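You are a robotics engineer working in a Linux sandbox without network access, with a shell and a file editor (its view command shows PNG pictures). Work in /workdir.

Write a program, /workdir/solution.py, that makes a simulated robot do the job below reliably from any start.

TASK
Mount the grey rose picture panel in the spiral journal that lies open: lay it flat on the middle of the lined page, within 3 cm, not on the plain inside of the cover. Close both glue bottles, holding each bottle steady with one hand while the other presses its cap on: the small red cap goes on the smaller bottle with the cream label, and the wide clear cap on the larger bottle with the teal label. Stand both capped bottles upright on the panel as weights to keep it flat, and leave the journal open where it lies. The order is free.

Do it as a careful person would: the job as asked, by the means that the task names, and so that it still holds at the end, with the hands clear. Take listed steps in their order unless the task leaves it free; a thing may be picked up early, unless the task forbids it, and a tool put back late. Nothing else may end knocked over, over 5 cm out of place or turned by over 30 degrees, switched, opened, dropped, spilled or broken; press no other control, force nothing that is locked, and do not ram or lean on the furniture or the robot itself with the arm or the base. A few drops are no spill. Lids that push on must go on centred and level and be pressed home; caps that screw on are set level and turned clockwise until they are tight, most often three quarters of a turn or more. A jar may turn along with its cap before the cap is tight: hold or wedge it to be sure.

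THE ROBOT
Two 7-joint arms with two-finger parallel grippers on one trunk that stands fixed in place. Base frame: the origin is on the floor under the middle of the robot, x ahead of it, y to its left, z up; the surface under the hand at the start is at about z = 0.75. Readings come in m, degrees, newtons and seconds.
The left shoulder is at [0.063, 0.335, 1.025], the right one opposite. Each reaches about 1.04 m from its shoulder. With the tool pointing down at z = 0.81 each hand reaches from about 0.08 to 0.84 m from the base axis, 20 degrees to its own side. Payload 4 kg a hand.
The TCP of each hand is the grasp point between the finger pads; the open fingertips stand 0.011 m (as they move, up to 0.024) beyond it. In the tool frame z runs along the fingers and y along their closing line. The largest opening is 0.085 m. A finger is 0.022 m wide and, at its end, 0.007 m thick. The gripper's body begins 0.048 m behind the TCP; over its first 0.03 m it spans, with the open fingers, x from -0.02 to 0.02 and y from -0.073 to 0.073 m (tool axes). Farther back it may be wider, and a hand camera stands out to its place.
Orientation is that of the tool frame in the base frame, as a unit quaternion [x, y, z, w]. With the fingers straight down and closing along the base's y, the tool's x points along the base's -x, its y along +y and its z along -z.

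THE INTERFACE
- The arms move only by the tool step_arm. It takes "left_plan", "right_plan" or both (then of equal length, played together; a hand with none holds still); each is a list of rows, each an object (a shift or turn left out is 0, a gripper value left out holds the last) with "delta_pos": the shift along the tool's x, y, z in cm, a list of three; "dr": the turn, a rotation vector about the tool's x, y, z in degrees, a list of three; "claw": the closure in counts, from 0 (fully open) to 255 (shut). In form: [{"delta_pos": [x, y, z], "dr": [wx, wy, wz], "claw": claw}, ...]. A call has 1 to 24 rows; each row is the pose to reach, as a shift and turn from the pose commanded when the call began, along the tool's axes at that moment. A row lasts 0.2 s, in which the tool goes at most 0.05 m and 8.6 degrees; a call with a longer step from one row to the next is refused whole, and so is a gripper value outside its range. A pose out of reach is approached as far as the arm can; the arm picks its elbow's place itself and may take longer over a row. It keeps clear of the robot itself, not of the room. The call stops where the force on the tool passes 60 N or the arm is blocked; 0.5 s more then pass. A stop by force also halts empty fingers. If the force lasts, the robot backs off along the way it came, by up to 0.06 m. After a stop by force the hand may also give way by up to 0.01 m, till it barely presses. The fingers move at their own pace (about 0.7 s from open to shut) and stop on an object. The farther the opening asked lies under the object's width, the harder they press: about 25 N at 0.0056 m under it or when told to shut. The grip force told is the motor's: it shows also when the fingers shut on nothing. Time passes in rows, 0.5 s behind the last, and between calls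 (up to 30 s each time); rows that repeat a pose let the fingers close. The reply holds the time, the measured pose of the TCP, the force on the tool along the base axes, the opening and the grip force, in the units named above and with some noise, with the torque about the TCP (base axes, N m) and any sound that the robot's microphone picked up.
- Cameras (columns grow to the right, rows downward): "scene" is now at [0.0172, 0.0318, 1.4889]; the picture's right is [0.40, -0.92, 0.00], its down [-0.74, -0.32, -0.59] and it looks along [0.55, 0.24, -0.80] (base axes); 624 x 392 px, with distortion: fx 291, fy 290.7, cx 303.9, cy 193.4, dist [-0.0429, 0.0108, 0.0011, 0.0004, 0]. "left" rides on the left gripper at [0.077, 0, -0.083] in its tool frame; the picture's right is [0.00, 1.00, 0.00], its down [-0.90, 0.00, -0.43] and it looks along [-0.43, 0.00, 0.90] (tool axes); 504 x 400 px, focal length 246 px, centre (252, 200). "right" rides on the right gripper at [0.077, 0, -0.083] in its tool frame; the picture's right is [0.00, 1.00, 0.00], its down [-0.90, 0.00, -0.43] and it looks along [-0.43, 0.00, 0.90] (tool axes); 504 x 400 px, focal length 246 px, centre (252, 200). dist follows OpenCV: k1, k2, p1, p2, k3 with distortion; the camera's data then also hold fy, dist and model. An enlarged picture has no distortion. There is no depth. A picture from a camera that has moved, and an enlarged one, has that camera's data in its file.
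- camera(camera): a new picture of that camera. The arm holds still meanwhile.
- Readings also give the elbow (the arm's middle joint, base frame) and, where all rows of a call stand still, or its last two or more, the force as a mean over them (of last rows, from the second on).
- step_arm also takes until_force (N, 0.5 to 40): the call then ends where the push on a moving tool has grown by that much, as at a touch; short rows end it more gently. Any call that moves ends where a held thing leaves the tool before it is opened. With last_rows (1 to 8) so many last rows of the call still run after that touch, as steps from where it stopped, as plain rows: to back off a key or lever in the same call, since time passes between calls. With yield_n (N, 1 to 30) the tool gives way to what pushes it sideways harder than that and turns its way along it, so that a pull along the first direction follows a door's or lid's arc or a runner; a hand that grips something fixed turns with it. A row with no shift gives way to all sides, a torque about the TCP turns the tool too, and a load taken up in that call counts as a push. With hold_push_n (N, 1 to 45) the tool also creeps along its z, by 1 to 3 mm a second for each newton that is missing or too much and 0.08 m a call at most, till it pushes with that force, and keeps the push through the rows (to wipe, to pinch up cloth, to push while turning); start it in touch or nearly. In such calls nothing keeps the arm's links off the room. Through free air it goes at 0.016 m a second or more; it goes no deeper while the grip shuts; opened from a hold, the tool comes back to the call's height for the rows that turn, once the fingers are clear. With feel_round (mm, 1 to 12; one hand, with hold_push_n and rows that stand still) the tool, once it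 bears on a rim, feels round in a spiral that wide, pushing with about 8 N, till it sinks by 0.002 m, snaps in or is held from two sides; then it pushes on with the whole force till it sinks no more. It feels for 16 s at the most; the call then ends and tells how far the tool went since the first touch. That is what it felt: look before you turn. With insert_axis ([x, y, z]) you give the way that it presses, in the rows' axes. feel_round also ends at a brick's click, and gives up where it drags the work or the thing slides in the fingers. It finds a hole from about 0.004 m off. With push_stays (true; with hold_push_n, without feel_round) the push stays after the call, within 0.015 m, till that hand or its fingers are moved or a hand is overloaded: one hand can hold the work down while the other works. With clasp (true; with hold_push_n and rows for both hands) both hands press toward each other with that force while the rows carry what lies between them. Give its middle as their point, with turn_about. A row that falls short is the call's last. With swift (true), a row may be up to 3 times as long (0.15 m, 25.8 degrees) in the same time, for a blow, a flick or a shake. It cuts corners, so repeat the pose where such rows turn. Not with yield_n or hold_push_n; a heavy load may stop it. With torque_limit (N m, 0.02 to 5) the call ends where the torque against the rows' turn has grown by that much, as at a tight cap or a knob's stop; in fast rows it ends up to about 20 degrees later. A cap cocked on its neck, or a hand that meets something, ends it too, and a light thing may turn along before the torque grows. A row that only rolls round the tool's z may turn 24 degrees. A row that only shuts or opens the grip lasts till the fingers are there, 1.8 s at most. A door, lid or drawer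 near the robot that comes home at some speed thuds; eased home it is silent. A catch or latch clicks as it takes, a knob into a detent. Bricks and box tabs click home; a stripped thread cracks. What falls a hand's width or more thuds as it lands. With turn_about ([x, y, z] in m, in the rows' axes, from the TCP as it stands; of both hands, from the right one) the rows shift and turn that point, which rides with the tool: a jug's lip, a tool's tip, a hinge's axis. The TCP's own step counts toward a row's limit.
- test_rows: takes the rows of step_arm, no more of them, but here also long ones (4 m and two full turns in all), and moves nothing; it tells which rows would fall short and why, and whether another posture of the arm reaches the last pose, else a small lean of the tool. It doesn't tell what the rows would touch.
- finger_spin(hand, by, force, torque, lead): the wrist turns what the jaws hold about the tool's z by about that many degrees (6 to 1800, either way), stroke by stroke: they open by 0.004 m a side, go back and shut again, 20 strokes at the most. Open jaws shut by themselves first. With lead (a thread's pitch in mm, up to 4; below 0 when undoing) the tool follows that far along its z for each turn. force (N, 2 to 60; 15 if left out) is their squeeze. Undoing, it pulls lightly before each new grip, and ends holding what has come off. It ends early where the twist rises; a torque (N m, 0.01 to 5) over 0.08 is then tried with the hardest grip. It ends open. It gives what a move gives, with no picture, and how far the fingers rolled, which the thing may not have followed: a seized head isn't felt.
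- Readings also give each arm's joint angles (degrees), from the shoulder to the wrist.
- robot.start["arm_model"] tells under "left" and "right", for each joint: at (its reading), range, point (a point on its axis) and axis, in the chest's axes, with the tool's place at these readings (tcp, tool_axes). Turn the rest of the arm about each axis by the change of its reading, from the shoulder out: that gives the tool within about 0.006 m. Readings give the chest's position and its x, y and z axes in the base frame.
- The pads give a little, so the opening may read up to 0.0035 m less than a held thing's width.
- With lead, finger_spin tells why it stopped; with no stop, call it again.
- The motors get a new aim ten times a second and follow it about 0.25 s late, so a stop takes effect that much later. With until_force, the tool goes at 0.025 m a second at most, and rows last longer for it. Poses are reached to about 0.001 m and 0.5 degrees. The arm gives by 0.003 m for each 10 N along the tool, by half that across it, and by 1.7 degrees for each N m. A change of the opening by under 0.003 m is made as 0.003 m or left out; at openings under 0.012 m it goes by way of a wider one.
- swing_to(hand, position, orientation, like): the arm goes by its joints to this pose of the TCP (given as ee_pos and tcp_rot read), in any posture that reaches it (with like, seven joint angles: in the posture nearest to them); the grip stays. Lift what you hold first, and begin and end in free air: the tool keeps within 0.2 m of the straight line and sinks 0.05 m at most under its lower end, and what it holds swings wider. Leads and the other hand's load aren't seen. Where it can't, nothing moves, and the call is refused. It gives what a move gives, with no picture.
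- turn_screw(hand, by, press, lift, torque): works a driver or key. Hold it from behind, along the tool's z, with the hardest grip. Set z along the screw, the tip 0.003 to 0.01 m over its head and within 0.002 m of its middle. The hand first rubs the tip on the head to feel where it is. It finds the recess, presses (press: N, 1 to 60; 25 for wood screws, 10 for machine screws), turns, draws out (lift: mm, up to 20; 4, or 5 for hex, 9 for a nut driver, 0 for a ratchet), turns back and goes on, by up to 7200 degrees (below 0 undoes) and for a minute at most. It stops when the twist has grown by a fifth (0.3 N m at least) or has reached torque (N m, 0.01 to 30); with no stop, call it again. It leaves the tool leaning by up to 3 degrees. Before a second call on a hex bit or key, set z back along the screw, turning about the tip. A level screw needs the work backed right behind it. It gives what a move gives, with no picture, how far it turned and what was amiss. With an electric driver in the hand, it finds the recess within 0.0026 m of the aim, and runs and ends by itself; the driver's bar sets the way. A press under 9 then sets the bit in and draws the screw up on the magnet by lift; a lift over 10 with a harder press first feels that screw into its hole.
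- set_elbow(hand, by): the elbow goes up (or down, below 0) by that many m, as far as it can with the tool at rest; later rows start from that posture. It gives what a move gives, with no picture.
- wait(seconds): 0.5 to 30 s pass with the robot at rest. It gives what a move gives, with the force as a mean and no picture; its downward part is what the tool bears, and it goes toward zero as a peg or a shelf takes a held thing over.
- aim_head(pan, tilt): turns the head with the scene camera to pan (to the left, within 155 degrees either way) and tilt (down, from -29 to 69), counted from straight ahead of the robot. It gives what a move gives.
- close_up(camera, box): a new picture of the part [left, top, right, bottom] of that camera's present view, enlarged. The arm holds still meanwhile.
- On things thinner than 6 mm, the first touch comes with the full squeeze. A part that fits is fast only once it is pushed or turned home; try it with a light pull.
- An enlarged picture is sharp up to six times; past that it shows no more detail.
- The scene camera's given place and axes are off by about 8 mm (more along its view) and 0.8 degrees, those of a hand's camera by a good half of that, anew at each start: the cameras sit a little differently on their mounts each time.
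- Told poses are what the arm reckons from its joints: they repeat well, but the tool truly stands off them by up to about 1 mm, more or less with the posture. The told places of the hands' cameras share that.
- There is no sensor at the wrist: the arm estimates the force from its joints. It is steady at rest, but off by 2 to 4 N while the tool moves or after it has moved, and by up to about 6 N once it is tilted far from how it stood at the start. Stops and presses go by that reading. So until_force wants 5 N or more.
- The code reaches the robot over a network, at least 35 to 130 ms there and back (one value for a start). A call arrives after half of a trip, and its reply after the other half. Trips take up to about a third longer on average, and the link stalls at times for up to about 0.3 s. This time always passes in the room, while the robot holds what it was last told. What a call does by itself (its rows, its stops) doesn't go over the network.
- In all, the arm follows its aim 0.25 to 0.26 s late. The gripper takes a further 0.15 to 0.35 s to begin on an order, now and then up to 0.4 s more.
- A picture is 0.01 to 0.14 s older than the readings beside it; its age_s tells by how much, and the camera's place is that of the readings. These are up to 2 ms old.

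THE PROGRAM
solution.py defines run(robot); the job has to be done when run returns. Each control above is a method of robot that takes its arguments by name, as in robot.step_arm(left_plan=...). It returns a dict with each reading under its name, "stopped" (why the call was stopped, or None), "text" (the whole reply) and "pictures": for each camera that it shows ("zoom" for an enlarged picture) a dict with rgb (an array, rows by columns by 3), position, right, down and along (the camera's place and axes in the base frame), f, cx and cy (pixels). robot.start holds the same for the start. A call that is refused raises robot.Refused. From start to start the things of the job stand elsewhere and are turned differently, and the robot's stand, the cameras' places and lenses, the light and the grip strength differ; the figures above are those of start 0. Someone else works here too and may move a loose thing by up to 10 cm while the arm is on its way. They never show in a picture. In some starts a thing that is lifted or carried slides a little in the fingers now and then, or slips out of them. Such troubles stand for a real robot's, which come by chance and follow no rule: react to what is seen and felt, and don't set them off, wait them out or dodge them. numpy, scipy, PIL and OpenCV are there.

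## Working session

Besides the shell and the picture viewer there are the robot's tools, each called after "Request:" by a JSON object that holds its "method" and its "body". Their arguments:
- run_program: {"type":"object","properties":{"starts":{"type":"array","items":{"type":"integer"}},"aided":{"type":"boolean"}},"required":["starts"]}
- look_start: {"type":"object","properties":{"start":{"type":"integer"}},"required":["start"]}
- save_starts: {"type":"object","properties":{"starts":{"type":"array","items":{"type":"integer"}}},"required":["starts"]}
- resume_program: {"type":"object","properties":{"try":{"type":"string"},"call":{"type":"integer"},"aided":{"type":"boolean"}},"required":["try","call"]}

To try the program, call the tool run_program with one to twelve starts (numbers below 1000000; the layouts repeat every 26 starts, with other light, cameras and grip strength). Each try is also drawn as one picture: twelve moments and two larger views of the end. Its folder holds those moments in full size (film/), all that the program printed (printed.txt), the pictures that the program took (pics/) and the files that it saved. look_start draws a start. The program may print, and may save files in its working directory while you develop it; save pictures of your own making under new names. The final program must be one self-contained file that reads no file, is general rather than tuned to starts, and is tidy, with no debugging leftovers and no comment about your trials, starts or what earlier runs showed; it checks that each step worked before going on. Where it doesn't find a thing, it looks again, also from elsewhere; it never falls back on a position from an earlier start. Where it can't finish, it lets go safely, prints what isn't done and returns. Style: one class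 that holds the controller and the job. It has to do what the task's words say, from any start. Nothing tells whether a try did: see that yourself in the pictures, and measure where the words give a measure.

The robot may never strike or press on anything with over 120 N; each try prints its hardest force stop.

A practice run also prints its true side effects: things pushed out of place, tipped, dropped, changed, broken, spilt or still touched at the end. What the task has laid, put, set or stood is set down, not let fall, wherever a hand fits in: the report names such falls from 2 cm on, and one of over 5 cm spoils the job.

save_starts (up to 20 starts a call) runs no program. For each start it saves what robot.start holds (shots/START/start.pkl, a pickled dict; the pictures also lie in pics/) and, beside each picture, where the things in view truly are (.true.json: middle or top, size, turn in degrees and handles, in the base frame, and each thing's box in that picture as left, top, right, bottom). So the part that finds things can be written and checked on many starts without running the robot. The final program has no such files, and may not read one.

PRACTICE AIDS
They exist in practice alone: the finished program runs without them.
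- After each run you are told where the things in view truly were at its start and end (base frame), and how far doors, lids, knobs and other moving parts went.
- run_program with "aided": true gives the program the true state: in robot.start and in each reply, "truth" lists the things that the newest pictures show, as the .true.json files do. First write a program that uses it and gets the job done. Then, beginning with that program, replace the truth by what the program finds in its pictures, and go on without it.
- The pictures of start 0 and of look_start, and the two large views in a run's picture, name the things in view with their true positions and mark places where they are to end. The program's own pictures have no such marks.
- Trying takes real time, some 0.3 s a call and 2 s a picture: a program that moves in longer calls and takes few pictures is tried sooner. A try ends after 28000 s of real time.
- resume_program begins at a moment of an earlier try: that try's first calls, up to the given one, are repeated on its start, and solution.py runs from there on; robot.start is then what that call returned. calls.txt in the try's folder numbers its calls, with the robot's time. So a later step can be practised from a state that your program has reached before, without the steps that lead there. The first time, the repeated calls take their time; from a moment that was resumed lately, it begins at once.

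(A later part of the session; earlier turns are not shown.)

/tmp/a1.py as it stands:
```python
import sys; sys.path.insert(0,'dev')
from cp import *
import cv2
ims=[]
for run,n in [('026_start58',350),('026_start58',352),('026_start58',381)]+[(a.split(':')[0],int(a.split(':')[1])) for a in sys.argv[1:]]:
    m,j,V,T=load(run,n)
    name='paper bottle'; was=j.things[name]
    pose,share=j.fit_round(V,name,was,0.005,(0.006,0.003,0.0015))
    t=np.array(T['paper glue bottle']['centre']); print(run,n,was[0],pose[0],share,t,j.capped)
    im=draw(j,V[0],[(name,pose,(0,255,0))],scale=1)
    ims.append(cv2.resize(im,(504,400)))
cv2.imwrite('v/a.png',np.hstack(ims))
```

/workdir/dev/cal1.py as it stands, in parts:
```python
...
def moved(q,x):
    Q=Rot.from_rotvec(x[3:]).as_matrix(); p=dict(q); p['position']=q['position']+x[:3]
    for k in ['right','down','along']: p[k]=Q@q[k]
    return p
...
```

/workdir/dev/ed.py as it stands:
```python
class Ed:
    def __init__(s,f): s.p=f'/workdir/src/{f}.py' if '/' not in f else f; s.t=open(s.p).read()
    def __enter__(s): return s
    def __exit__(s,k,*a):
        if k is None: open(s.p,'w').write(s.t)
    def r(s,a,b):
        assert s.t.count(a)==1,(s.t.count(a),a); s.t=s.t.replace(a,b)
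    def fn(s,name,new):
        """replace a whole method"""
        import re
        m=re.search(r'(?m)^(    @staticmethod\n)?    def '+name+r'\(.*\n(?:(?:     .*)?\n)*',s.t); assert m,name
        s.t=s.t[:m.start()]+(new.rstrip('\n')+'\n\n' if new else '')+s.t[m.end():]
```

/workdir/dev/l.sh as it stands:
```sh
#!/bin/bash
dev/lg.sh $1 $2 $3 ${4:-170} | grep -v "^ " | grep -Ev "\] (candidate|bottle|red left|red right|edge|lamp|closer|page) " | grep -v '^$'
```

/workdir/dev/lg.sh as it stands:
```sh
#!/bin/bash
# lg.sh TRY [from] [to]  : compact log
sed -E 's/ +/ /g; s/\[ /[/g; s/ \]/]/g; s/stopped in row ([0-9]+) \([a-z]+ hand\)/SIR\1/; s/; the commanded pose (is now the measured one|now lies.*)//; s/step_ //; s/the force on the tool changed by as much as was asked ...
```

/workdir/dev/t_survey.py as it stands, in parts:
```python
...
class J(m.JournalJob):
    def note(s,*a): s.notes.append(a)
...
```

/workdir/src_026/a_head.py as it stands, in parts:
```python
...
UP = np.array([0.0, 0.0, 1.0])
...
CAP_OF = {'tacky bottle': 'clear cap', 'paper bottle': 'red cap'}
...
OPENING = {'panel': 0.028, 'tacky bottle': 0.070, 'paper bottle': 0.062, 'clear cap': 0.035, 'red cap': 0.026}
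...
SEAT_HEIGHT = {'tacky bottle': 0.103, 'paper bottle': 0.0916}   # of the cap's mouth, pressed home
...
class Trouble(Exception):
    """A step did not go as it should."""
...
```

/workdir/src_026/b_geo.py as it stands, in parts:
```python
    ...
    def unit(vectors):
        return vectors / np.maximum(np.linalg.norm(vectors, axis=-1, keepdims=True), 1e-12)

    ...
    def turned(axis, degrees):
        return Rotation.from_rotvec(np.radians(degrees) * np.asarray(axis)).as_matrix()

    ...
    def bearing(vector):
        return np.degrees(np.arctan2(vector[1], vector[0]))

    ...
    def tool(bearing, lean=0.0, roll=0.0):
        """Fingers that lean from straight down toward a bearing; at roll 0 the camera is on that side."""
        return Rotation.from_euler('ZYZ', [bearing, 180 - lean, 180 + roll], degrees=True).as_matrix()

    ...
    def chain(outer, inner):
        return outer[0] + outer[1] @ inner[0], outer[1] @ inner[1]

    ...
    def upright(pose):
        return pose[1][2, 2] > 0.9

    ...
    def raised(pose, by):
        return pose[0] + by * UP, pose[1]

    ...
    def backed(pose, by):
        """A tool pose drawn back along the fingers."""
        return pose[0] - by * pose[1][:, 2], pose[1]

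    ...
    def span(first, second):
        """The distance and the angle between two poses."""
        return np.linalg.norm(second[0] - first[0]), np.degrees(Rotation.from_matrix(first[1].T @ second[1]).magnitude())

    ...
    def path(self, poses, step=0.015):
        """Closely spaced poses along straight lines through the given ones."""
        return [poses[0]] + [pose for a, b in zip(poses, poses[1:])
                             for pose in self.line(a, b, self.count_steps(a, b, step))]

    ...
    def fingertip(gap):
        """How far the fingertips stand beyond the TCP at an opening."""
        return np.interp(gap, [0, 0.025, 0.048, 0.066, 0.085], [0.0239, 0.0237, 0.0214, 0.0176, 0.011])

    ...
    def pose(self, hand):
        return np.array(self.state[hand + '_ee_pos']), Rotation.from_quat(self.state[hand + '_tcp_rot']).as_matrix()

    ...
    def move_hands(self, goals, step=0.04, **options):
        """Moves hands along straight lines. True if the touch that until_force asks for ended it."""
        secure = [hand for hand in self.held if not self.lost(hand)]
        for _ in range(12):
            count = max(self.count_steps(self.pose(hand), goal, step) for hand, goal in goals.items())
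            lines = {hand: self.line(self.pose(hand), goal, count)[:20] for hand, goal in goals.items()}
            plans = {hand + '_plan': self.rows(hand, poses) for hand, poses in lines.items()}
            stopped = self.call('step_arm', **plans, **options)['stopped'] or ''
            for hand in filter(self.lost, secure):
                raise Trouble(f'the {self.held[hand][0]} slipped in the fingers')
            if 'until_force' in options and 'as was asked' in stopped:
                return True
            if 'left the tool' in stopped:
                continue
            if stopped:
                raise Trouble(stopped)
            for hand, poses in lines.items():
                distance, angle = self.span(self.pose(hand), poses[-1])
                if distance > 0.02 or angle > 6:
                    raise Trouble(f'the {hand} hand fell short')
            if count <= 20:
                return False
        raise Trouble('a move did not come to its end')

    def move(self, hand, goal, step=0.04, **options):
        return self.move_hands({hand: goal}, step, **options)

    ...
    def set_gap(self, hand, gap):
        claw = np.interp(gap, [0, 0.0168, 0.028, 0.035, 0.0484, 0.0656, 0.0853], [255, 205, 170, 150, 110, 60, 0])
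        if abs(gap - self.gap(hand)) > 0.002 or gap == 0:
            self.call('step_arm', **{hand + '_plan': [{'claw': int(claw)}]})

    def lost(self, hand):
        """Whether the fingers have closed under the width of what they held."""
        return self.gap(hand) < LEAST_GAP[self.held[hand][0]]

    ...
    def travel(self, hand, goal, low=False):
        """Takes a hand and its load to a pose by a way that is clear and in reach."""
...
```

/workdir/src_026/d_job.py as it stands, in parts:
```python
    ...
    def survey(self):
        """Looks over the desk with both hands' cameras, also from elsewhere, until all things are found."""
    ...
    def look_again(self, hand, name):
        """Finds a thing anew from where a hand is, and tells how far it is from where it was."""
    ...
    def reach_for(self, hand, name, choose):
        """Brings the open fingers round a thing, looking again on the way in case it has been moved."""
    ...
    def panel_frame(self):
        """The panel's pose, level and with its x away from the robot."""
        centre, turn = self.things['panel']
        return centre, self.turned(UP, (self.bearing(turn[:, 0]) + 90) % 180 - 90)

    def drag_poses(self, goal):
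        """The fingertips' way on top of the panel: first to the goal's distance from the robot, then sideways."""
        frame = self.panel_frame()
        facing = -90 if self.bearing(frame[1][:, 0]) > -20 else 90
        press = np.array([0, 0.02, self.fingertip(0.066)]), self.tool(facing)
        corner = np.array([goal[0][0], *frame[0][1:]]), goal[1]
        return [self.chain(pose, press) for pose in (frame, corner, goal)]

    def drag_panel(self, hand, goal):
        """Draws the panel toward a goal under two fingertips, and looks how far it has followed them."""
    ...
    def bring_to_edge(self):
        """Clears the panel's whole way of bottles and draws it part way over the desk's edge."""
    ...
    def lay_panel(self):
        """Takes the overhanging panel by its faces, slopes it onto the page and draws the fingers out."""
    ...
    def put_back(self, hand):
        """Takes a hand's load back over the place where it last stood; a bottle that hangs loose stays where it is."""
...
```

View /workdir/v/a.png

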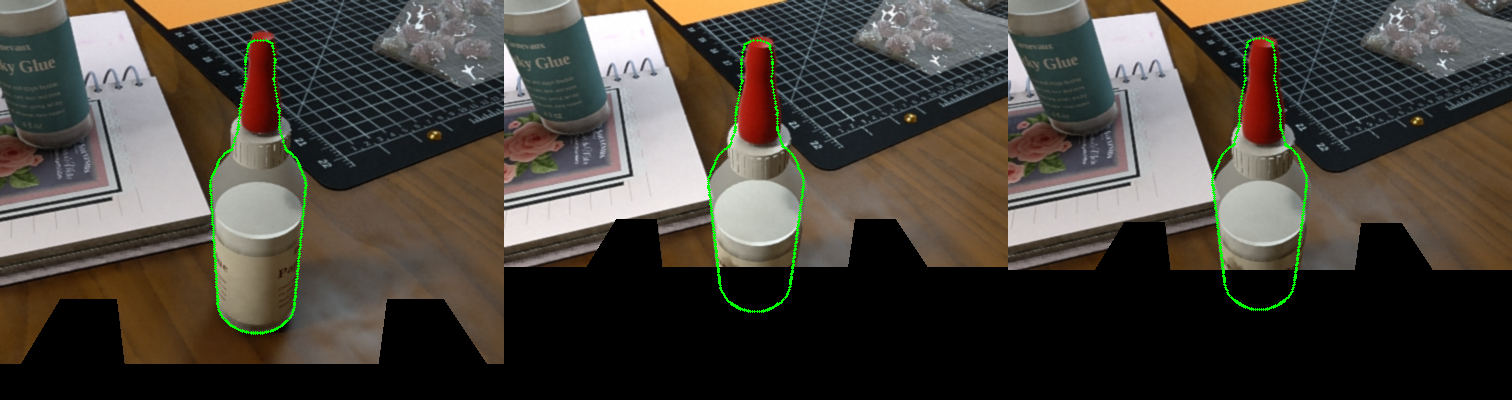

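```bash
cd /workdir && for s in 54 57 58; do echo == $s; n=$(grep -B12 "has shifted" runs/026_start$s/log.txt | grep -o "^\[[0-9]* t[0-9]*\] sight" | head -1 | tr -d '[' | cut -d' ' -f1); dev/l.sh 026_start$s $((n-7)) $((n+12)) 175 | grep -v "checkpoint\|^<\|\^\^"; done
```

```text
== 54
[1 t3] left [0.429 0.164 1.055] q [74 24 74 91 -23 83 34] F [0.1, 1.2, -0.1] gap 0.0851 
[1 t3] right [0.415 -0.198 1.084] q [56 10 44 90 -8 82 26] F [-1.3, 1.4, 0.5] gap 0.0851 
[2 t5] left [0.461 0.4 1.079] q [40 26 78 86 -25 88 37] F [0.1, 0.6, -0.3] gap 0.0851 
[3 t7] right [0.46 -0.4 1.08] q [31 17 57 87 -14 84 26] F [-3.2, 0.1, -0.3] gap 0.0851 
[4 t11] swing left [0.46 0.4 1.08] q [-12 13 -2 85 0 82 10] F [1.0, 0.2, -0.7] gap 0.0851 
[5 t14] swing right [0.461 -0.4 1.081] q [-11 13 -1 85 0 82 10] F [-1.5, -0.2, -0.6] gap 0.0851 
[6 t17] left [0.38 0.221 1.089] q [7 4 -13 94 1 82 -20] F [-0.3, -0.1, -0.1] gap 0.0851 
[6 t17] right [0.38 -0.22 1.089] q [8 4 -12 94 1 82 -20] F [-2.9, 0.1, -1.5] gap 0.0851 
[9 t19] left [0.479 0.22 1.09] q [8 5 -12 96 8 63 -22] F [-0.2, 0.8, -0.1] gap 0.0851 
[9 t19] right [0.48 -0.22 1.09] q [8 5 -12 96 8 62 -22] F [-3.5, 0.7, 0.0] gap 0.0851 
[12 t21] left [0.601 0.221 1.09] q [8 13 -10 93 16 45 -26] F [-0.2, 0.1, 0.0] gap 0.0851 
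[12 t21] right [0.6 -0.219 1.09] q [8 12 -10 93 15 44 -25] F [-2.4, -0.2, -1.5] gap 0.0851 
== 57
[1 t3] left [0.476 0.261 1.014] q [58 31 77 94 -31 80 47] F [1.2, 0.9, -1.5] gap 0.0851 
[1 t3] right [0.432 -0.157 1.079] q [72 22 70 86 -21 86 34] F [-0.7, -0.4, -0.5] gap 0.0851 
[2 t5] left [0.461 0.4 1.08] q [42 28 83 86 -28 90 40] F [1.0, 1.0, -3.3] gap 0.0851 
[3 t7] right [0.46 -0.401 1.081] q [41 24 78 87 -24 88 36] F [0.0, -0.4, 0.3] gap 0.0851 
[4 t12] swing left [0.46 0.4 1.08] q [-12 13 -2 85 0 82 10] F [0.4, 1.5, -2.7] gap 0.0851 
[5 t16] swing right [0.46 -0.4 1.081] q [-11 13 -2 85 0 82 10] F [-0.6, -0.5, 0.2] gap 0.0851 
[6 t18] left [0.38 0.22 1.09] q [7 4 -13 94 1 82 -20] F [1.4, 3.4, -2.7] gap 0.0851 
[6 t18] right [0.38 -0.22 1.09] q [7 4 -13 94 1 81 -20] F [-1.0, -0.9, -0.3] gap 0.0851 
[9 t20] left [0.479 0.22 1.089] q [7 5 -12 96 8 62 -22] F [0.7, 1.8, -2.9] gap 0.0851 
[9 t20] right [0.48 -0.22 1.09] q [8 5 -12 96 8 62 -22] F [-1.5, 1.0, -0.6] gap 0.0851 
[12 t21] left [0.601 0.22 1.091] q [8 13 -10 93 16 45 -26] F [1.1, 0.1, -3.1] gap 0.0851 
[12 t21] right [0.601 -0.221 1.089] q [8 13 -10 93 16 45 -26] F [-0.8, 0.5, 0.6] gap 0.0851 
== 58
[1 t3] left [0.412 0.206 1.099] q [79 19 82 89 -19 88 26] F [0.3, 0.8, -1.7] gap 0.0851 
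[1 t3] right [0.508 -0.19 1.046] q [58 35 73 80 -33 89 47] F [-0.3, 1.1, -0.3] gap 0.0851 
[2 t6] left [0.46 0.4 1.079] q [41 25 79 87 -25 88 37] F [1.3, -1.3, 1.7] gap 0.0851 
[3 t7] right [0.46 -0.4 1.081] q [42 28 84 87 -28 90 41] F [0.2, 1.6, -1.1] gap 0.0851 
[4 t12] swing left [0.46 0.4 1.08] q [-11 13 -1 85 0 82 10] F [2.0, 1.2, -0.2] gap 0.0851 
[5 t16] swing right [0.46 -0.4 1.08] q [-11 13 -1 85 0 82 10] F [-0.2, 1.0, -1.5] gap 0.0851 
[6 t19] left [0.38 0.22 1.089] q [8 4 -12 94 1 82 -20] F [1.1, 2.1, -0.3] gap 0.0851 
[6 t19] right [0.381 -0.221 1.088] q [8 4 -12 94 1 81 -20] F [0.9, 0.5, -0.5] gap 0.0851 
[9 t21] left [0.479 0.22 1.091] q [8 5 -12 96 8 62 -22] F [0.2, 0.5, 0.0] gap 0.0851 
[9 t21] right [0.479 -0.219 1.09] q [8 5 -12 96 8 62 -22] F [-0.1, 0.8, -1.0] gap 0.0851 
[12 t23] left [0.6 0.221 1.09] q [9 13 -9 93 16 45 -26] F [0.7, -0.3, -1.9] gap 0.0851 
[12 t23] right [0.6 -0.22 1.09] q [9 13 -9 93 16 45 -26] F [0.0, 1.4, -0.3] gap 0.0851 
```

```bash
cd /workdir && for s in 54 57 58; do echo == $s; n=$(grep "\] sight" runs/026_start$s/log.txt | head -1 | tr -d '[' | cut -d' ' -f1); dev/l.sh 026_start$s $((n-6)) $((n+9)) 165 | grep -v "checkpoint\|^<\|\^\^"; done; grep -A3 -B10 "no clear way" runs/026_start57/log.txt | cut -c1-150 | tail -16
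```

```text
== 54
[217 t322] left [0.682 0.091 0.793] q [16 66 -19 45 22 73 61] F [1.0, 0.0, 0.0] gap 0.0099 H[0 4 10]/91 
[218 t322] way left 3
[219 t325] left [0.653 0.108 0.845] q [-15 70 -47 55 -1 70 93] F [0.4, -0.1, -0.7] gap 0.0099 H[2 9 3]/42 
[220 t328] left [0.552 0.052 0.897] q [-27 93 -66 66 -16 73 115] F [-1.0, -0.1, -0.6] gap 0.0099 H[3 9 -5]/5 
[221 t330] elbow [0.46 0.421 1.121] [-12. 77.1 -22.6 67.4 -56.9 90.9 138.6]
[222 t332] left [0.609 0.032 0.896] q [-8 83 -24 49 -58 95 128] F [-0.4, -1.0, -0.6] gap 0.0099 H[3 8 -5]/5 
[223 t332] sight -0.253 0.0
[223 t332] on.py", line 180, in attempt
[224 t333] left [0.609 0.032 0.947] q [-8 78 -24 53 -60 95 126] F [0.2, -0.2, 0.6] gap 0.0099 H[2 8 -5]/5 
[225 t333] way left 2
[226 t338] left [0.682 0.092 0.946] q [27 59 18 30 -12 94 75] F [0.3, 0.7, 0.1] gap 0.0099 H[0 4 9]/91 
[227 t342] left [0.682 0.092 0.866] q [28 60 17 41 -11 81 76] F [0.3, 0.8, 0.4] gap 0.0096 H[0 4 10]/91 
[228 t347] left [0.682 0.092 0.787] q [29 65 18 47 -13 71 77] F [0.1, 1.1, 0.4] gap 0.0096 H[0 4 10]/91 
[229 t349] left [0.683 0.092 0.775] q [29 66 18 47 -13 70 76] F [0.2, 1.3, 0.6] gap 0.0096 H[-1 4 10]/91 SIR6: touch
[230 t350] left [0.682 0.092 0.775] q [29 66 18 47 -13 70 76] F [0.3, 1.3, 0.0] gap 0.0216 
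[231 t351] left [0.682 0.087 0.845] q [28 62 18 42 -12 79 76] F [0.9, -0.5, -0.2] gap 0.0216 
[232 t352] right [0.601 0.01 0.805] q [-5 66 -21 104 -109 48 175] F [-0.3, 2.0, -0.3] gap 0.0451 
== 57
[221 t325] left [0.73 0.135 0.793] q [16 68 -9 37 14 74 70] F [0.4, -1.2, -1.5] gap 0.0081 H[1 13 16]/93 
[222 t325] way left 3
[223 t328] left [0.699 0.146 0.846] q [-15 70 -37 49 -10 71 98] F [1.5, 0.8, -2.5] gap 0.0081 H[3 20 1]/45 
[224 t330] left [0.599 0.087 0.896] q [-29 90 -58 66 -28 72 121] F [0.8, 1.4, -4.0] gap 0.0081 H[3 14 -14]/4 
[225 t333] elbow [0.458 0.42 1.13] [-12. 75.8 -12.5 67.4 -68.6 93.9 140.6]
[226 t335] left [0.657 0.077 0.898] q [-9 82 -14 49 -70 96 129] F [1.7, 0.4, -2.7] gap 0.0081 H[2 13 -14]/4 
[227 t335] sight -0.191 -0.28
[227 t335] on.py", line 180, in attempt
[228 t337] left [0.657 0.078 0.948] q [-10 76 -13 52 -71 97 126] F [0.6, 0.0, -2.7] gap 0.0081 H[2 14 -13]/4 
[228 t337] Traceback (most recent call last):
[229 t342] left [0.658 0.077 0.87] q [-9 85 -13 46 -70 97 130] F [0.0, 0.9, -1.1] gap 0.0081 H[3 13 -13]/4 
[230 t343] left [0.658 0.077 0.87] q [-9 86 -14 46 -70 97 130] F [-1.3, 1.0, 0.3] gap 0.0081 H[2 13 -13]/4 SIR3: touch
[231 t344] left [0.658 0.077 0.87] q [-9 86 -14 46 -69 97 130] F [-0.8, 1.6, 1.2] gap 0.0081 H[3 13 -13]/4 SIR4: touch
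[232 t346] left [0.658 0.077 0.869] q [-9 86 -14 46 -69 96 130] F [1.2, 2.1, 0.9] gap 0.0076 H[3 13 -14]/5 SIR4: touch
[232 t346] ttempt
[233 t347] left [0.657 0.077 0.868] q [-9 85 -14 46 -69 96 130] F [0.9, 2.2, -1.0] gap 0.0196 
[234 t348] left [0.67 0.146 0.867] q [-14 89 -13 37 -67 103 125] F [-0.6, 0.6, -2.2] gap 0.0196 
[235 t350] right [0.653 0.053 0.805] q [-10 76 -37 80 112 -36 -37] F [-0.2, -0.4, 1.5] gap 0.0465 
[236 t351] right [0.642 -0.012 0.829] q [-16 71 -35 86 113 -41 -37] F [-0.3, 0.4, 1.7] gap 0.0465 
== 58
[225 t351] left [0.684 0.15 0.793] q [13 62 -12 53 16 68 68] F [1.5, 0.2, 1.9] gap 0.0123 H[1 0 -1]/98 
[226 t351] way left 3
[227 t353] left [0.65 0.16 0.845] q [-21 66 -41 64 -8 64 99] F [-2.3, 5.2, -0.2] gap 0.0123 H[1 0 0]/51 
[228 t356] left [0.548 0.102 0.897] q [-37 90 -61 80 -24 64 124] F [-1.3, 5.5, 1.9] gap 0.0101 H[1 4 -5]/8 
[229 t358] elbow [0.439 0.464 1.148] [-18.6 73.2 -18.8 80.5 -62.7 87.6 148.5]
[230 t360] left [0.607 0.09 0.897] q [-15 78 -20 66 -63 90 139] F [-0.7, 5.7, 3.1] gap 0.0101 H[1 4 -5]/8 
[231 t360] sight -0.143 0.0
[231 t360] on.py", line 180, in attempt
[232 t362] left [0.606 0.091 0.948] q [-16 72 -20 68 -65 91 136] F [-3.1, 7.5, 0.2] gap 0.0095 H[1 4 -6]/8 
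[233 t362] way left 2
[234 t366] left [0.684 0.15 0.948] q [24 54 20 40 -13 88 82] F [-0.2, -0.2, 0.6] gap 0.0095 H[1 6 4]/88 
[235 t371] left [0.684 0.15 0.869] q [24 57 19 49 -13 76 83] F [0.8, -0.4, 0.7] gap 0.0095 H[0 5 4]/88 
[236 t376] left [0.684 0.151 0.79] q [25 61 19 54 -15 67 84] F [1.1, 1.0, -0.4] gap 0.0095 H[0 5 5]/88 
[237 t378] left [0.684 0.149 0.775] q [25 62 19 55 -14 66 84] F [0.5, 2.0, 1.1] gap 0.0095 H[0 5 5]/88 SIR6: touch
[238 t379] left [0.684 0.149 0.775] q [25 62 19 55 -14 66 84] F [0.7, 1.7, 0.8] gap 0.0217 
[239 t380] left [0.684 0.145 0.845] q [25 58 19 50 -13 75 82] F [1.0, 1.0, 1.4] gap 0.0217 
[240 t382] right [0.602 0.068 0.805] q [-14 78 -46 91 -74 26 156] F [0.4, 1.9, -1.4] gap 0.0451 
[228 t337] Traceback (most recent call last):
  File "solution.py", line 180, in attempt
    yield
  File "solution.py", line 1469, in let_go
    step(hand)
    ~~~~^^^^^^
  File "solution.py", line 1451, in put_back
    self.travel(hand, self.raised((place, turn), height + rise), low=True)
    ~~~~~~~~~~~^^^^^^^^^^^^^^^^^^^^^^^^^^^^^^^^^^^^^^^^^^^^^^^^^^^^^^^^^^^
  File "solution.py", line 403, in travel
    raise Trouble(f'no clear way for the {hand} hand')
<run_path>.Trouble: no clear way for the left hand

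[228 t337] == checkpoint trouble
[229 t342]    step_ left [0.658 0.077 0.87 ] q [ -9  85 -13  46 -70  97 130] F [0.0, 0.9, -1.1] gap 0.0081 H[  3  13 -13]/4 
```

```bash
cd /workdir && ls runs | wc -l; for r in runs/02[0-9]_start*/ runs/019_start*/; do t=$(grep -h "slipped\|shifted" $r/printed.txt 2>/dev/null | sed 's/Trouble: the //; s/ in the fingers//' | tr '\n' ';'); s=$(grep -h "\] down " $r/log.txt 2>/dev/null | sed -E 's/.*down (\w+) bottle \[ *[-0-9.]+ +[-0-9.]+ +([-0-9.]+) *\]/\1 \2/' | awk '$2>4{printf "slide %s %d;", $1,$2}'); echo "$(basename $r) $t $s"; done
```

```text
77
020_start10  
021_start10  
022_start12 red cap slipped; 
022_start13  slide tacky 4;slide paper 21;
022_start14  
022_start15  
022_start16  
022_start17  
022_start18  
022_start19  
022_start20 red cap slipped;paper bottle slipped; 
022_start21  
024_start14 red cap has shifted;red cap has shifted;paper bottle slipped; slide paper 7;
024_start18 red cap slipped; 
024_start22  slide tacky 4;
024_start23  
024_start24  
024_start25  
025_start14 panel slipped;red cap has shifted;red cap slipped; 
025_start18  
025_start40  
025_start41  
025_start42 panel slipped; 
025_start43 red cap has shifted; slide tacky 5;slide paper 9;
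025_start44  
025_start45  
026_start44  
026_start52 panel slipped;panel slipped;red cap slipped; slide tacky 26;slide paper 25;
026_start53  
026_start54 red cap has shifted; 
026_start55 paper bottle slipped; 
026_start56  
026_start57 red cap has shifted;red cap slipped; 
026_start58 red cap has shifted;paper bottle slipped; slide paper 20;
026_start59  slide tacky 5;
026_start60  
019_start1  
019_start10  
019_start11  
019_start5 red cap slipped;paper bottle slipped; 
019_start6  
019_start7  
019_start8  
019_start9  slide tacky 4;
```

```bash
cd /workdir && cat > dev/slides.py <<'EOF'
import re,glob,sys
import numpy as np
for r in sorted(glob.glob('runs/02[2-9]_start*')+glob.glob('runs/03*_start*')):
    held={}; out=[]
    for l in open(r+'/log.txt'):
        m=re.match(r'\[(\d+) t(\d+)\] grip (\w+(?: \w+)?) [\d.]+ ',l)
        if m:
            name=m.group(3); h='left' if 'cap' in name else 'right'; held[h]=[name,None,None,0]; continue
        m=re.match(r'\[(\d+) t(\d+)\]\s+\w+ (left|right) .* gap ([\d.]+) H\[\s*(-?\d+)\s+(-?\d+)\s+(-?\d+)\]/(\d+)',l)
        if m and m.group(3) in held:
            e=held[m.group(3)]; H=np.array([int(m.group(k)) for k in (5,6,7)])
            if e[1] is None: e[1]=np.zeros(3)
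            if abs(np.linalg.norm(H)-np.linalg.norm(e[1]))>5: out.append(f"{e[0]}@{m.group(1)} {H} g{float(m.group(4))*1000:.0f}")
            e[1]=H
    if out: print(r[5:],'; '.join(out)[:400])
EOF
python3 dev/slides.py
```

```text
022_start12 red cap@216 [ 3 11 -6] g8; red cap@217 [ 45  51 -92] g0
022_start13 paper bottle@184 [  0  -1 -21] g33
022_start17 panel@75 [-5 -1  0] g1
022_start18 paper bottle@322 [-1  0 11] g33
022_start20 panel@69 [-6  3  0] g1; red cap@198 [-28  16 -20] g0; paper bottle@259 [  2   2 -40] g18
022_start21 panel@60 [-5 -1  0] g1
024_start14 red cap@224 [ 1  6 -9] g9; paper bottle@342 [ 0  0 -7] g34; paper bottle@387 [ -9 -11 -50] g11
024_start18 red cap@200 [ 20  35 -20] g0
024_start23 panel@58 [-4  3 -1] g1
024_start25 panel@63 [-6  9 -7] g1
025_start14 panel@65 [ -5 -16 -75] g0; red cap@286 [ 0 -2 -9] g9; red cap@295 [ 4 34 -1] g0
025_start18 red cap@226 [1 6 0] g11
025_start42 panel@73 [ -8 -15 -74] g0
025_start43 panel@83 [ 0 11 -7] g1; tacky bottle@158 [-1 -1 -7] g41; paper bottle@217 [ -1  -1 -10] g34; red cap@249 [ 1  0 -7] g10
026_start44 panel@53 [-5  1  0] g1
026_start52 panel@65 [ -5 -34 -76] g0; panel@197 [ -6 -15 -74] g0; tacky bottle@294 [  5   4 -27] g42; red cap@374 [ 16  24 -19] g0; paper bottle@410 [  1   1 -25] g33
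026_start54 panel@56 [-6  0 -1] g1; red cap@217 [ 0  4 10] g10
026_start55 paper bottle@270 [  0  -1 -48] g18
026_start57 red cap@221 [ 1 13 16] g8
026_start58 red cap@228 [ 1  4 -5] g10; paper bottle@277 [ -2  -4 -19] g33; paper bottle@321 [ -2 -15 -48] g13
026_start60 panel@56 [-5  2  0] g1
```

```bash
cd /workdir && dev/lg.sh 026_start52 80 200 150 | grep -E "overhang|\] panel|Trouble|grip|survey \[" 
```

```text
[80 t114] panel [0.406 0.114 0.751] 0.6 0.91
[82 t123] survey [0.406 0.3 0.766] tacky bottle [0.651 0.119 0.75] paper bottle [0.841 0.072 0.75] clear cap [0.517 0.149 0.75] red cap [0.808 0.231 0
[82 t123] overhang [-2.9 475.425 -0.] -11.796
[87 t130] panel [0.408 0.115 0.751] 0.791 1.0
[99 t157] panel [0.411 -0.328 0.751] 0.85 1.0
[99 t157] overhang [2.461 34.654 0.] -15.242
[102 t159] panel [0.413 -0.326 0.751] 0.802 1.0
[112 t170] panel [0.405 -0.358 0.751] 0.788 1.0
[112 t170] overhang [-3.174 4.224 0.] -14.557
[115 t172] panel [0.408 -0.357 0.751] 0.82 1.0
[124 t182] panel [0.405 -0.364 0.751] 0.787 1.0
[124 t182] overhang [-4.033 -0.826 0.] -13.521
[127 t183] panel [0.407 -0.362 0.751] 0.8 1.0
[137 t194] panel [0.405 -0.364 0.751] 0.814 1.0
[137 t194] overhang [-5.26 -0.942 0.] -12.983
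[140 t195] panel [0.406 -0.362 0.751] 0.834 1.0
[150 t206] panel [0.405 -0.364 0.751] 0.83 1.0
 raise Trouble('the panel did not come to overhang the edge')
<run_path>.Trouble: the panel did not come to overhang the edge
[163 t218] panel [0.403 -0.366 0.751] 0.81 1.0
[165 t227] survey [0.406 0.3 0.766] tacky bottle [0.651 0.117 0.75] paper bottle [0.841 0.071 0.75] clear cap [0.517 0.149 0.75] red cap [0.808 0.23 0
[165 t227] overhang [-7.183 -5.343 0.] -12.084
[170 t233] panel [0.404 -0.363 0.751] 0.827 1.0
[180 t243] panel [0.405 -0.364 0.751] 0.829 1.0
[180 t243] overhang [-5.002 -1.295 0.] -11.83
[191 t259] grip panel 1.6 [-1.625 -0.005 56.611]
 raise Trouble(f'the {self.held[hand][0]} slipped in the fingers')
<run_path>.Trouble: the panel slipped in the fingers
```

```bash
cd /workdir && dev/l.sh 026_start52 82 122 150 | grep -v "way right" | cut -c1-150
```

```text
[82 t123] left [0.46 0.4 1.08] q [-15 13 -6 86 2 81 8] F [0.6, -0.5, 1.0] gap 0.085 
[82 t123] right [0.459 -0.401 1.079] q [-14 12 -5 86 1 80 9] F [-1.6, 2.8, 0.9] gap 0.085 
[82 t123] survey [0.406 0.3 0.766] tacky bottle [0.651 0.119 0.75] paper bottle [0.841 0.072 0.75] clear cap [0.517 0.149 0.75] red cap [0.808 0.231 0
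[82 t123] == checkpoint step
[82 t123] overhang [-2.9 475.425 -0.] -11.796
[83 t124] right [0.46 -0.4 1.079] q [-14 13 -5 86 1 81 9] F [-2.3, 1.7, 0.8] gap 0.0663 
[85 t129] right [0.41 0.133 0.951] q [70 44 36 65 -25 79 -138] F [-0.8, 0.5, -1.1] gap 0.0663 
[86 t130] right [0.411 0.134 0.938] q [70 44 36 66 -26 76 -138] F [-0.4, -0.1, 0.3] gap 0.0663 
[87 t130] panel [0.408 0.115 0.751] 0.791 1.0
[89 t132] right [0.414 0.133 0.793] q [69 54 32 76 -30 59 -135] F [-1.9, 0.9, -0.6] gap 0.0663 
[90 t135] right [0.414 0.133 0.767] q [69 56 32 76 -31 56 -134] F [-2.0, 0.1, 2.1] gap 0.0663 SIR9: touch
[91 t136] right [0.414 0.133 0.767] q [68 56 31 76 -31 56 -134] F [-3.0, -2.3, 9.1] gap 0.0675 
[92 t138] right [0.411 0.134 0.767] q [68 56 28 77 -29 54 -123] F [0.3, 0.4, 9.3] gap 0.0679 
[93 t143] right [0.412 -0.022 0.768] q [57 44 25 103 -29 39 -105] F [-1.6, 2.0, 12.3] gap 0.062 
[94 t144] right [0.412 -0.047 0.768] q [55 43 25 106 -29 37 -103] F [-0.7, -0.4, 0.3] gap 0.0663 SIR5: the held thing left the tool
[95 t150] right [0.413 -0.205 0.766] q [34 37 20 121 -29 26 -80] F [-2.4, 3.9, 7.7] gap 0.0679 
[96 t154] right [0.408 -0.343 0.766] q [11 35 18 126 -27 22 -62] F [-1.2, 3.3, 8.4] gap 0.0686 
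[97 t156] right [0.408 -0.344 0.783] q [13 33 21 125 -25 26 -63] F [-1.9, -0.1, -1.9] gap 0.0659 
[98 t157] right [0.408 -0.344 0.933] q [25 14 33 115 -9 53 -77] F [-1.8, 1.2, 0.0] gap 0.0659 
[99 t157] panel [0.411 -0.328 0.751] 0.85 1.0
[99 t157] overhang [2.461 34.654 0.] -15.242
[101 t159] right [0.418 -0.308 0.939] q [31 16 34 113 -11 55 -97] F [-1.6, -0.3, 0.8] gap 0.0659 
[102 t159] panel [0.413 -0.326 0.751] 0.802 1.0
[104 t161] right [0.417 -0.308 0.781] q [19 34 22 124 -28 27 -80] F [-2.1, 1.0, 0.5] gap 0.0659 
[105 t162] right [0.418 -0.308 0.768] q [18 36 20 124 -29 25 -79] F [-1.9, -0.6, 2.8] gap 0.0659 SIR5: touch
[106 t164] right [0.418 -0.308 0.768] q [18 36 20 124 -30 25 -79] F [-2.6, -2.0, 8.8] gap 0.0667 
[107 t165] right [0.413 -0.307 0.767] q [15 35 16 125 -25 22 -69] F [1.5, -1.5, 7.0] gap 0.0675 
[108 t167] right [0.408 -0.339 0.767] q [10 35 16 126 -24 22 -64] F [-1.3, 6.6, 9.1] gap 0.0675 
[109 t168] right [0.406 -0.341 0.78] q [11 33 18 125 -22 25 -65] F [-0.9, 1.9, -1.7] gap 0.0659 SIR3: the held thing left the tool
[110 t169] right [0.408 -0.339 0.787] q [12 32 18 125 -22 26 -66] F [-1.7, -0.4, -2.3] gap 0.0659 
[111 t170] right [0.408 -0.339 0.937] q [22 14 29 114 -8 54 -79] F [-1.3, 0.1, -2.8] gap 0.0659 
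[112 t170] panel [0.405 -0.358 0.751] 0.788 1.0
[112 t170] overhang [-3.174 4.224 0.] -14.557
[114 t172] right [0.412 -0.338 0.939] q [24 15 31 113 -9 55 -93] F [-2.7, -0.6, 0.3] gap 0.0659 
[115 t172] panel [0.408 -0.357 0.751] 0.82 1.0
[117 t174] right [0.412 -0.337 0.781] q [13 34 20 124 -26 26 -78] F [-2.4, 1.0, 0.8] gap 0.0659 
[118 t175] right [0.412 -0.337 0.768] q [12 35 18 125 -27 24 -76] F [-2.3, 0.0, 0.9] gap 0.0659 SIR6: touch
[119 t176] right [0.412 -0.337 0.767] q [12 36 18 125 -27 24 -76] F [-3.4, -1.5, 9.2] gap 0.0671 
[120 t178] right [0.41 -0.336 0.767] q [9 35 14 125 -23 22 -67] F [-0.8, 0.0, 8.1] gap 0.0671 
[121 t179] right [0.41 -0.341 0.768] q [8 35 14 125 -22 22 -66] F [-0.9, 4.2, 8.2] gap 0.0667 
[122 t180] right [0.409 -0.342 0.784] q [10 32 16 125 -21 25 -67] F [-1.2, -1.7, 0.3] gap 0.0659 
```

```bash
cd /workdir && cat > /tmp/e1.py <<'EOF'
import sys; sys.path.insert(0,'dev')
from ed import Ed
with Ed('d_job') as e:
    e.fn('reach_for','''    def reach_for(self, hand, name, choose):
        """Brings the open fingers round a thing, looking again on the way in case it has been moved."""
        self.set_gap(hand, OPENING[name])
        for _ in range(3):
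            grasp, room = choose(name)
            if room < 0.003:
                raise Trouble(f'no room or reach to take the {name}')
            self.travel(hand, self.backed(grasp, 0.1))
            for back in (0.04, 0.0):
                was, now = self.things[name], self.look_again(hand, name)
                if np.linalg.norm(now[0] - was[0]) > 0.012 or now[1][:, 2] @ was[1][:, 2] < 0.96:
                    break
                angle = 0 if self.upright(now) else self.bearing(now[1][:, 2]) - self.bearing(was[1][:, 2])
                grasp = self.chain((now[0], self.turned(UP, angle)), (grasp[0] - was[0], grasp[1]))
                self.move(hand, self.backed(grasp, back), 0.015)
            else:
                return
            self.move(hand, self.backed(grasp, 0.1))
        raise Trouble(f'the {name} keeps changing its place')
''')
    e.r('''"""Finds a thing anew from where a hand is, and tells how far it is from where it was."""''','''"""Finds a thing anew from where a hand is, and returns its pose."""''')
    e.r('''        self.things[name] = pose
        return np.linalg.norm(pose[0] - was[0])
''','''        self.things[name] = pose
        return pose
''')
    e.r('''            if self.look_again(hand, 'panel') < 0.015:
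''','''            if self.span(self.things['panel'], self.look_again(hand, 'panel'))[0] < 0.015:
''')
    e.fn('drag_poses','''    def drag_poses(self, goal):
        """The fingertips' way on top of the panel: first to the goal's distance from the robot, then to the right.

        The panel follows their turn only while it slides, so the last stretch is made long enough for that.
        """
        frame = self.panel_frame()
        facing = -90 if self.bearing(frame[1][:, 0]) > -20 else 90
        press = np.array([0, 0.02, self.fingertip(0.066)]), self.tool(facing)
        side = max(frame[0][1], goal[0][1] + 0.003 * self.span(frame, goal)[1])
        corner = np.array([goal[0][0], side, frame[0][2]]), frame[1]
        return [self.chain(pose, press) for pose in (frame, corner, goal)]
''')
    e.r("self.drag_panel('left', self.raised(self.page, 0.001))","self.drag_panel('left', (self.page[0] + 0.001 * UP, self.panel_frame()[1]))")
    e.r("abs(self.bearing(turn[:, 0])) < 12","abs(self.bearing(turn[:, 0])) < 14")
    e.fn('put_back','''    def put_back(self, hand):
        """Takes a hand's load back over the place where it last stood.

        A bottle that has slipped through onto its foot is only eased back until it leans no more.
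        """
        name, start, now = self.held[hand][0], self.taken[hand], self.pose(hand)
        if name in CAP_OF and self.lost(hand):
            back = (start[0] - now[0]) * [1, 1, 0]
            self.move(hand, (now[0] + min(np.linalg.norm(back), 0.012) * self.unit(back), now[1]), 0.004)
        elif self.span(now, start)[0] > 0.006:
            height = now[0][2] - start[0][2]
            over = 0.06 if hand == 'left' else max(height + 0.005, 0.04)
            self.move(hand, self.raised(now, 0.05 if hand == 'left' else over - height), 0.01)
            self.capped -= {bottle for bottle, cap in CAP_OF.items() if cap == name and not self.lost(hand)}
            self.travel(hand, self.raised(start, over), low=True)
''')
with Ed('b_geo') as e:
    e.r('''        return (np.all(gaps > np.minimum(wanted, 0.022) - 0.004) and floor.min() > min(floor[0], floor[-1], 0.02) - 0.004
                and 0.244 < min(stretch) and max(stretch) < 0.727)
''','''        return (np.all(gaps > np.minimum(wanted, 0.022) - 0.004)
                and floor.min() > min(floor[0], floor[-1], 0.02) - 0.004
                and min(0.244, stretch[0] - 0.002) < min(stretch) and max(stretch) < max(0.727, stretch[0] + 0.002))
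''')
    e.r("rings = np.vstack([rings[rings[:, 0] < cap[0, 0] - 1e-4], cap])","rings = np.vstack([rings[rings[:, 0] < cap[0, 0] + 1e-5], cap + [5e-5, 0]])")
with Ed('c_see') as e:
    e.r('''        return points[~covered.any(1)], normals[~covered.any(1)]
''','''        shown = ~covered.any(1)
        if name == 'paper bottle' and name in self.capped:   # its red cap is not pale like the rest
            shown &= points[:, 2] <= SEAT_HEIGHT[name]
        return points[shown], normals[shown]
''')
EOF
python3 /tmp/e1.py && python3 /tmp/a1.py 026_start55:299 026_start55:301 026_start55:330
```

```text
026_start58 350 [0.4878 0.1627 0.75  ] [0.4894 0.1626 0.75  ] 0.7887323943661971 [0.488 0.161 0.806] {'tacky bottle', 'paper bottle'}
026_start58 352 [0.4893 0.1627 0.75  ] [0.4895 0.1633 0.75  ] 0.6049382716049383 [0.488 0.161 0.806] {'tacky bottle', 'paper bottle'}
026_start58 381 [0.489  0.1628 0.75  ] [0.4891 0.1631 0.75  ] 0.5853658536585366 [0.488 0.161 0.806] {'tacky bottle', 'paper bottle'}
026_start55 299 [0.5576 0.0723 0.75  ] [0.5557 0.0728 0.75  ] 0.7323943661971831 [0.555 0.072 0.806] {'tacky bottle', 'paper bottle'}
026_start55 301 [0.5556 0.0729 0.75  ] [0.5554 0.0722 0.75  ] 0.64 [0.555 0.072 0.806] {'tacky bottle', 'paper bottle'}
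026_start55 330 [0.5555 0.0727 0.75  ] [0.5552 0.072  0.75  ] 0.6363636363636364 [0.555 0.072 0.806] {'tacky bottle', 'paper bottle'}
```

```bash
cd /workdir && cat dev/mkc.sh; ls runs/026_start60 | grep step | head -2; cat > /tmp/code1 <<'EOF'
for ang in (60, -55):
    job.drag_panel('right', (np.array([0.41, -0.2, 0.751]), job.turned(UP, ang))); job.note('turned', job.things['panel'][0], job.bearing(job.panel_frame()[1][:, 0]))
    job.bring_to_edge(); job.note('edge')
    if ang == 60: job.drag_panel('right', (np.array([0.41, 0.0, 0.751]), np.eye(3)))
job.lay_panel(); job.survey(); raise Stop
EOF
dev/mkc.sh stop 026_start60 016 /tmp/code1
```

```text
#!/bin/bash
# mkc.sh MODE TRY NNN codefile
python3 /workdir/dev/mk.py $1 $2 $3 "exec($(python3 -c "import sys;print(repr(open(sys.argv[1]).read()))" $4), dict(globals(), job=job))"
cp_014_step.pkl
cp_082_step.pklTraceback (most recent call last):
  File "/workdir/dev/mk.py", line 56, in <module>
    f=glob.glob(f'/workdir/runs/{sys.argv[2]}/cp_{sys.argv[3]}*.pkl')[0]
      ~~~~~~~~~~~~~~~~~~~~~~~~~~~~~~~~~~~~~~~~~~~~~~~~~~~~~~~~~~~~~~~^^^
IndexError: list index out of range
```

```bash
cd /workdir && dev/mkc.sh stop 026_start60 014 /tmp/code1
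```

```text
resume at call 14
1561 lines
```

Request:
{"method": "resume_program", "body": {"try": "026_start60", "call": 14, "aided": true}}

```text
start 60: the program ran to its end; ended at 119 s after 82 calls; force stops 0; side effects: none; picture: runs/027_start60/film.png
truly, at the start (base frame, m): rose picture panel middle [0.365, 0.004, 0.751], turned -90.0 degrees; first chipboard page of the brown journal middle [0.41, 0.252, 0.765], turned to -0.0 degrees (shut 0.0, open 180.0); paper glue bottle middle [0.545, -0.227, 0.806], turned 0.0 degrees; tacky glue bottle middle [0.654, -0.045, 0.815], turned 161.0 degrees; second chipboard page of the brown journal middle [0.411, 0.252, 0.762], turned to -0.0 degrees (shut 0.0, open 180.0); third chipboard page of the brown journal middle [0.411, 0.252, 0.76], turned to -0.0 degrees (shut 0.0, open 180.0); fourth chipboard page of the brown journal middle [0.41, 0.252, 0.758], turned to -0.0 degrees (shut 0.0, open 180.0); fifth chipboard page of the brown journal middle [0.411, 0.252, 0.756], turned to -0.0 degrees (shut 0.0, open 180.0); sixth chipboard page of the brown journal middle [0.411, 0.252, 0.753], turned to -0.0 degrees (shut 0.0, open 180.0); brown spiral journal middle [0.412, 0.26, 0.761], turned -102.0 degrees; clear glue cap middle [0.52, 0.1, 0.767], turned -90.0 degrees; bone folder middle [0.595, -0.133, 0.752], turned 82.0 degrees; pencil middle [0.575, -0.32, 0.754], turned -87.0 degrees; brown journal cover middle [0.442, 0.401, 0.751], turned to 180.0 degrees (shut 0.0, open 180.0)
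truly, at the end (base frame, m): rose picture panel middle [0.411, -0.17, 0.751], turned -116.0 degrees; first chipboard page of the brown journal middle [0.41, 0.252, 0.765], turned to -0.0 degrees (shut 0.0, open 180.0); paper glue bottle middle [0.545, -0.227, 0.806], turned 0.0 degrees; tacky glue bottle middle [0.654, -0.045, 0.815], turned 161.0 degrees; bone folder middle [0.595, -0.133, 0.752], turned 82.0 degrees; pencil middle [0.575, -0.32, 0.754], turned -87.0 degrees; brown journal cover middle [0.442, 0.401, 0.751], turned to 180.0 degrees (shut 0.0, open 180.0); eraser middle [0.7, -0.135, 0.756], turned -70.0 degrees; clear glue cap middle [0.52, 0.1, 0.767], turned -90.0 degrees; second chipboard page of the brown journal middle [0.411, 0.252, 0.762], turned to -0.0 degrees (shut 0.0, open 180.0); third chipboard page of the brown journal middle [0.411, 0.252, 0.76], turned to -0.0 degrees (shut 0.0, open 180.0); fourth chipboard page of the brown journal middle [0.41, 0.252, 0.758], turned to -0.0 degrees (shut 0.0, open 180.0); fifth chipboard page of the brown journal middle [0.411, 0.252, 0.756], turned to -0.0 degrees (shut 0.0, open 180.0); sixth chipboard page of the brown journal middle [0.411, 0.252, 0.753], turned to -0.0 degrees (shut 0.0, open 180.0); brown spiral journal middle [0.412, 0.26, 0.761], turned -102.0 degrees; ivory paper rosebud middle [0.706, 0.274, 0.757], turned -12.0 degrees
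truly, parts that move: first chipboard page of the brown journal turns from 0 (shut) to 180 (open) degrees: -0 at the start, -0 to -0 on the way, -0 at the end; second chipboard page of the brown journal turns from 0 (shut) to 180 (open) degrees: -0 at the start, -0 to -0 on the way, -0 at the end; third chipboard page of the brown journal turns from 0 (shut) to 180 (open) degrees: -0 at the start, -0 to -0 on the way, -0 at the end; fourth chipboard page of the brown journal turns from 0 (shut) to 180 (open) degrees: -0 at the start, -0 to -0 on the way, -0 at the end; fifth chipboard page of the brown journal turns from 0 (shut) to 180 (open) degrees: -0 at the start, -0 to -0 on the way, -0 at the end; sixth chipboard page of the brown journal turns from 0 (shut) to 180 (open) degrees: -0 at the start, -0 to -0 on the way, -0 at the end; brown journal cover turns from 0 (shut) to 180 (open) degrees: 180 at the start, 180 to 180 on the way, 180 at the end; lamp shade turns from -35 (shut) to 20 (open) degrees: 0 at the start, 0 to 0 on the way, 0 at the end
Trouble no clear way for the right hand
stopped for debugging
calls 96 time 117.5
```

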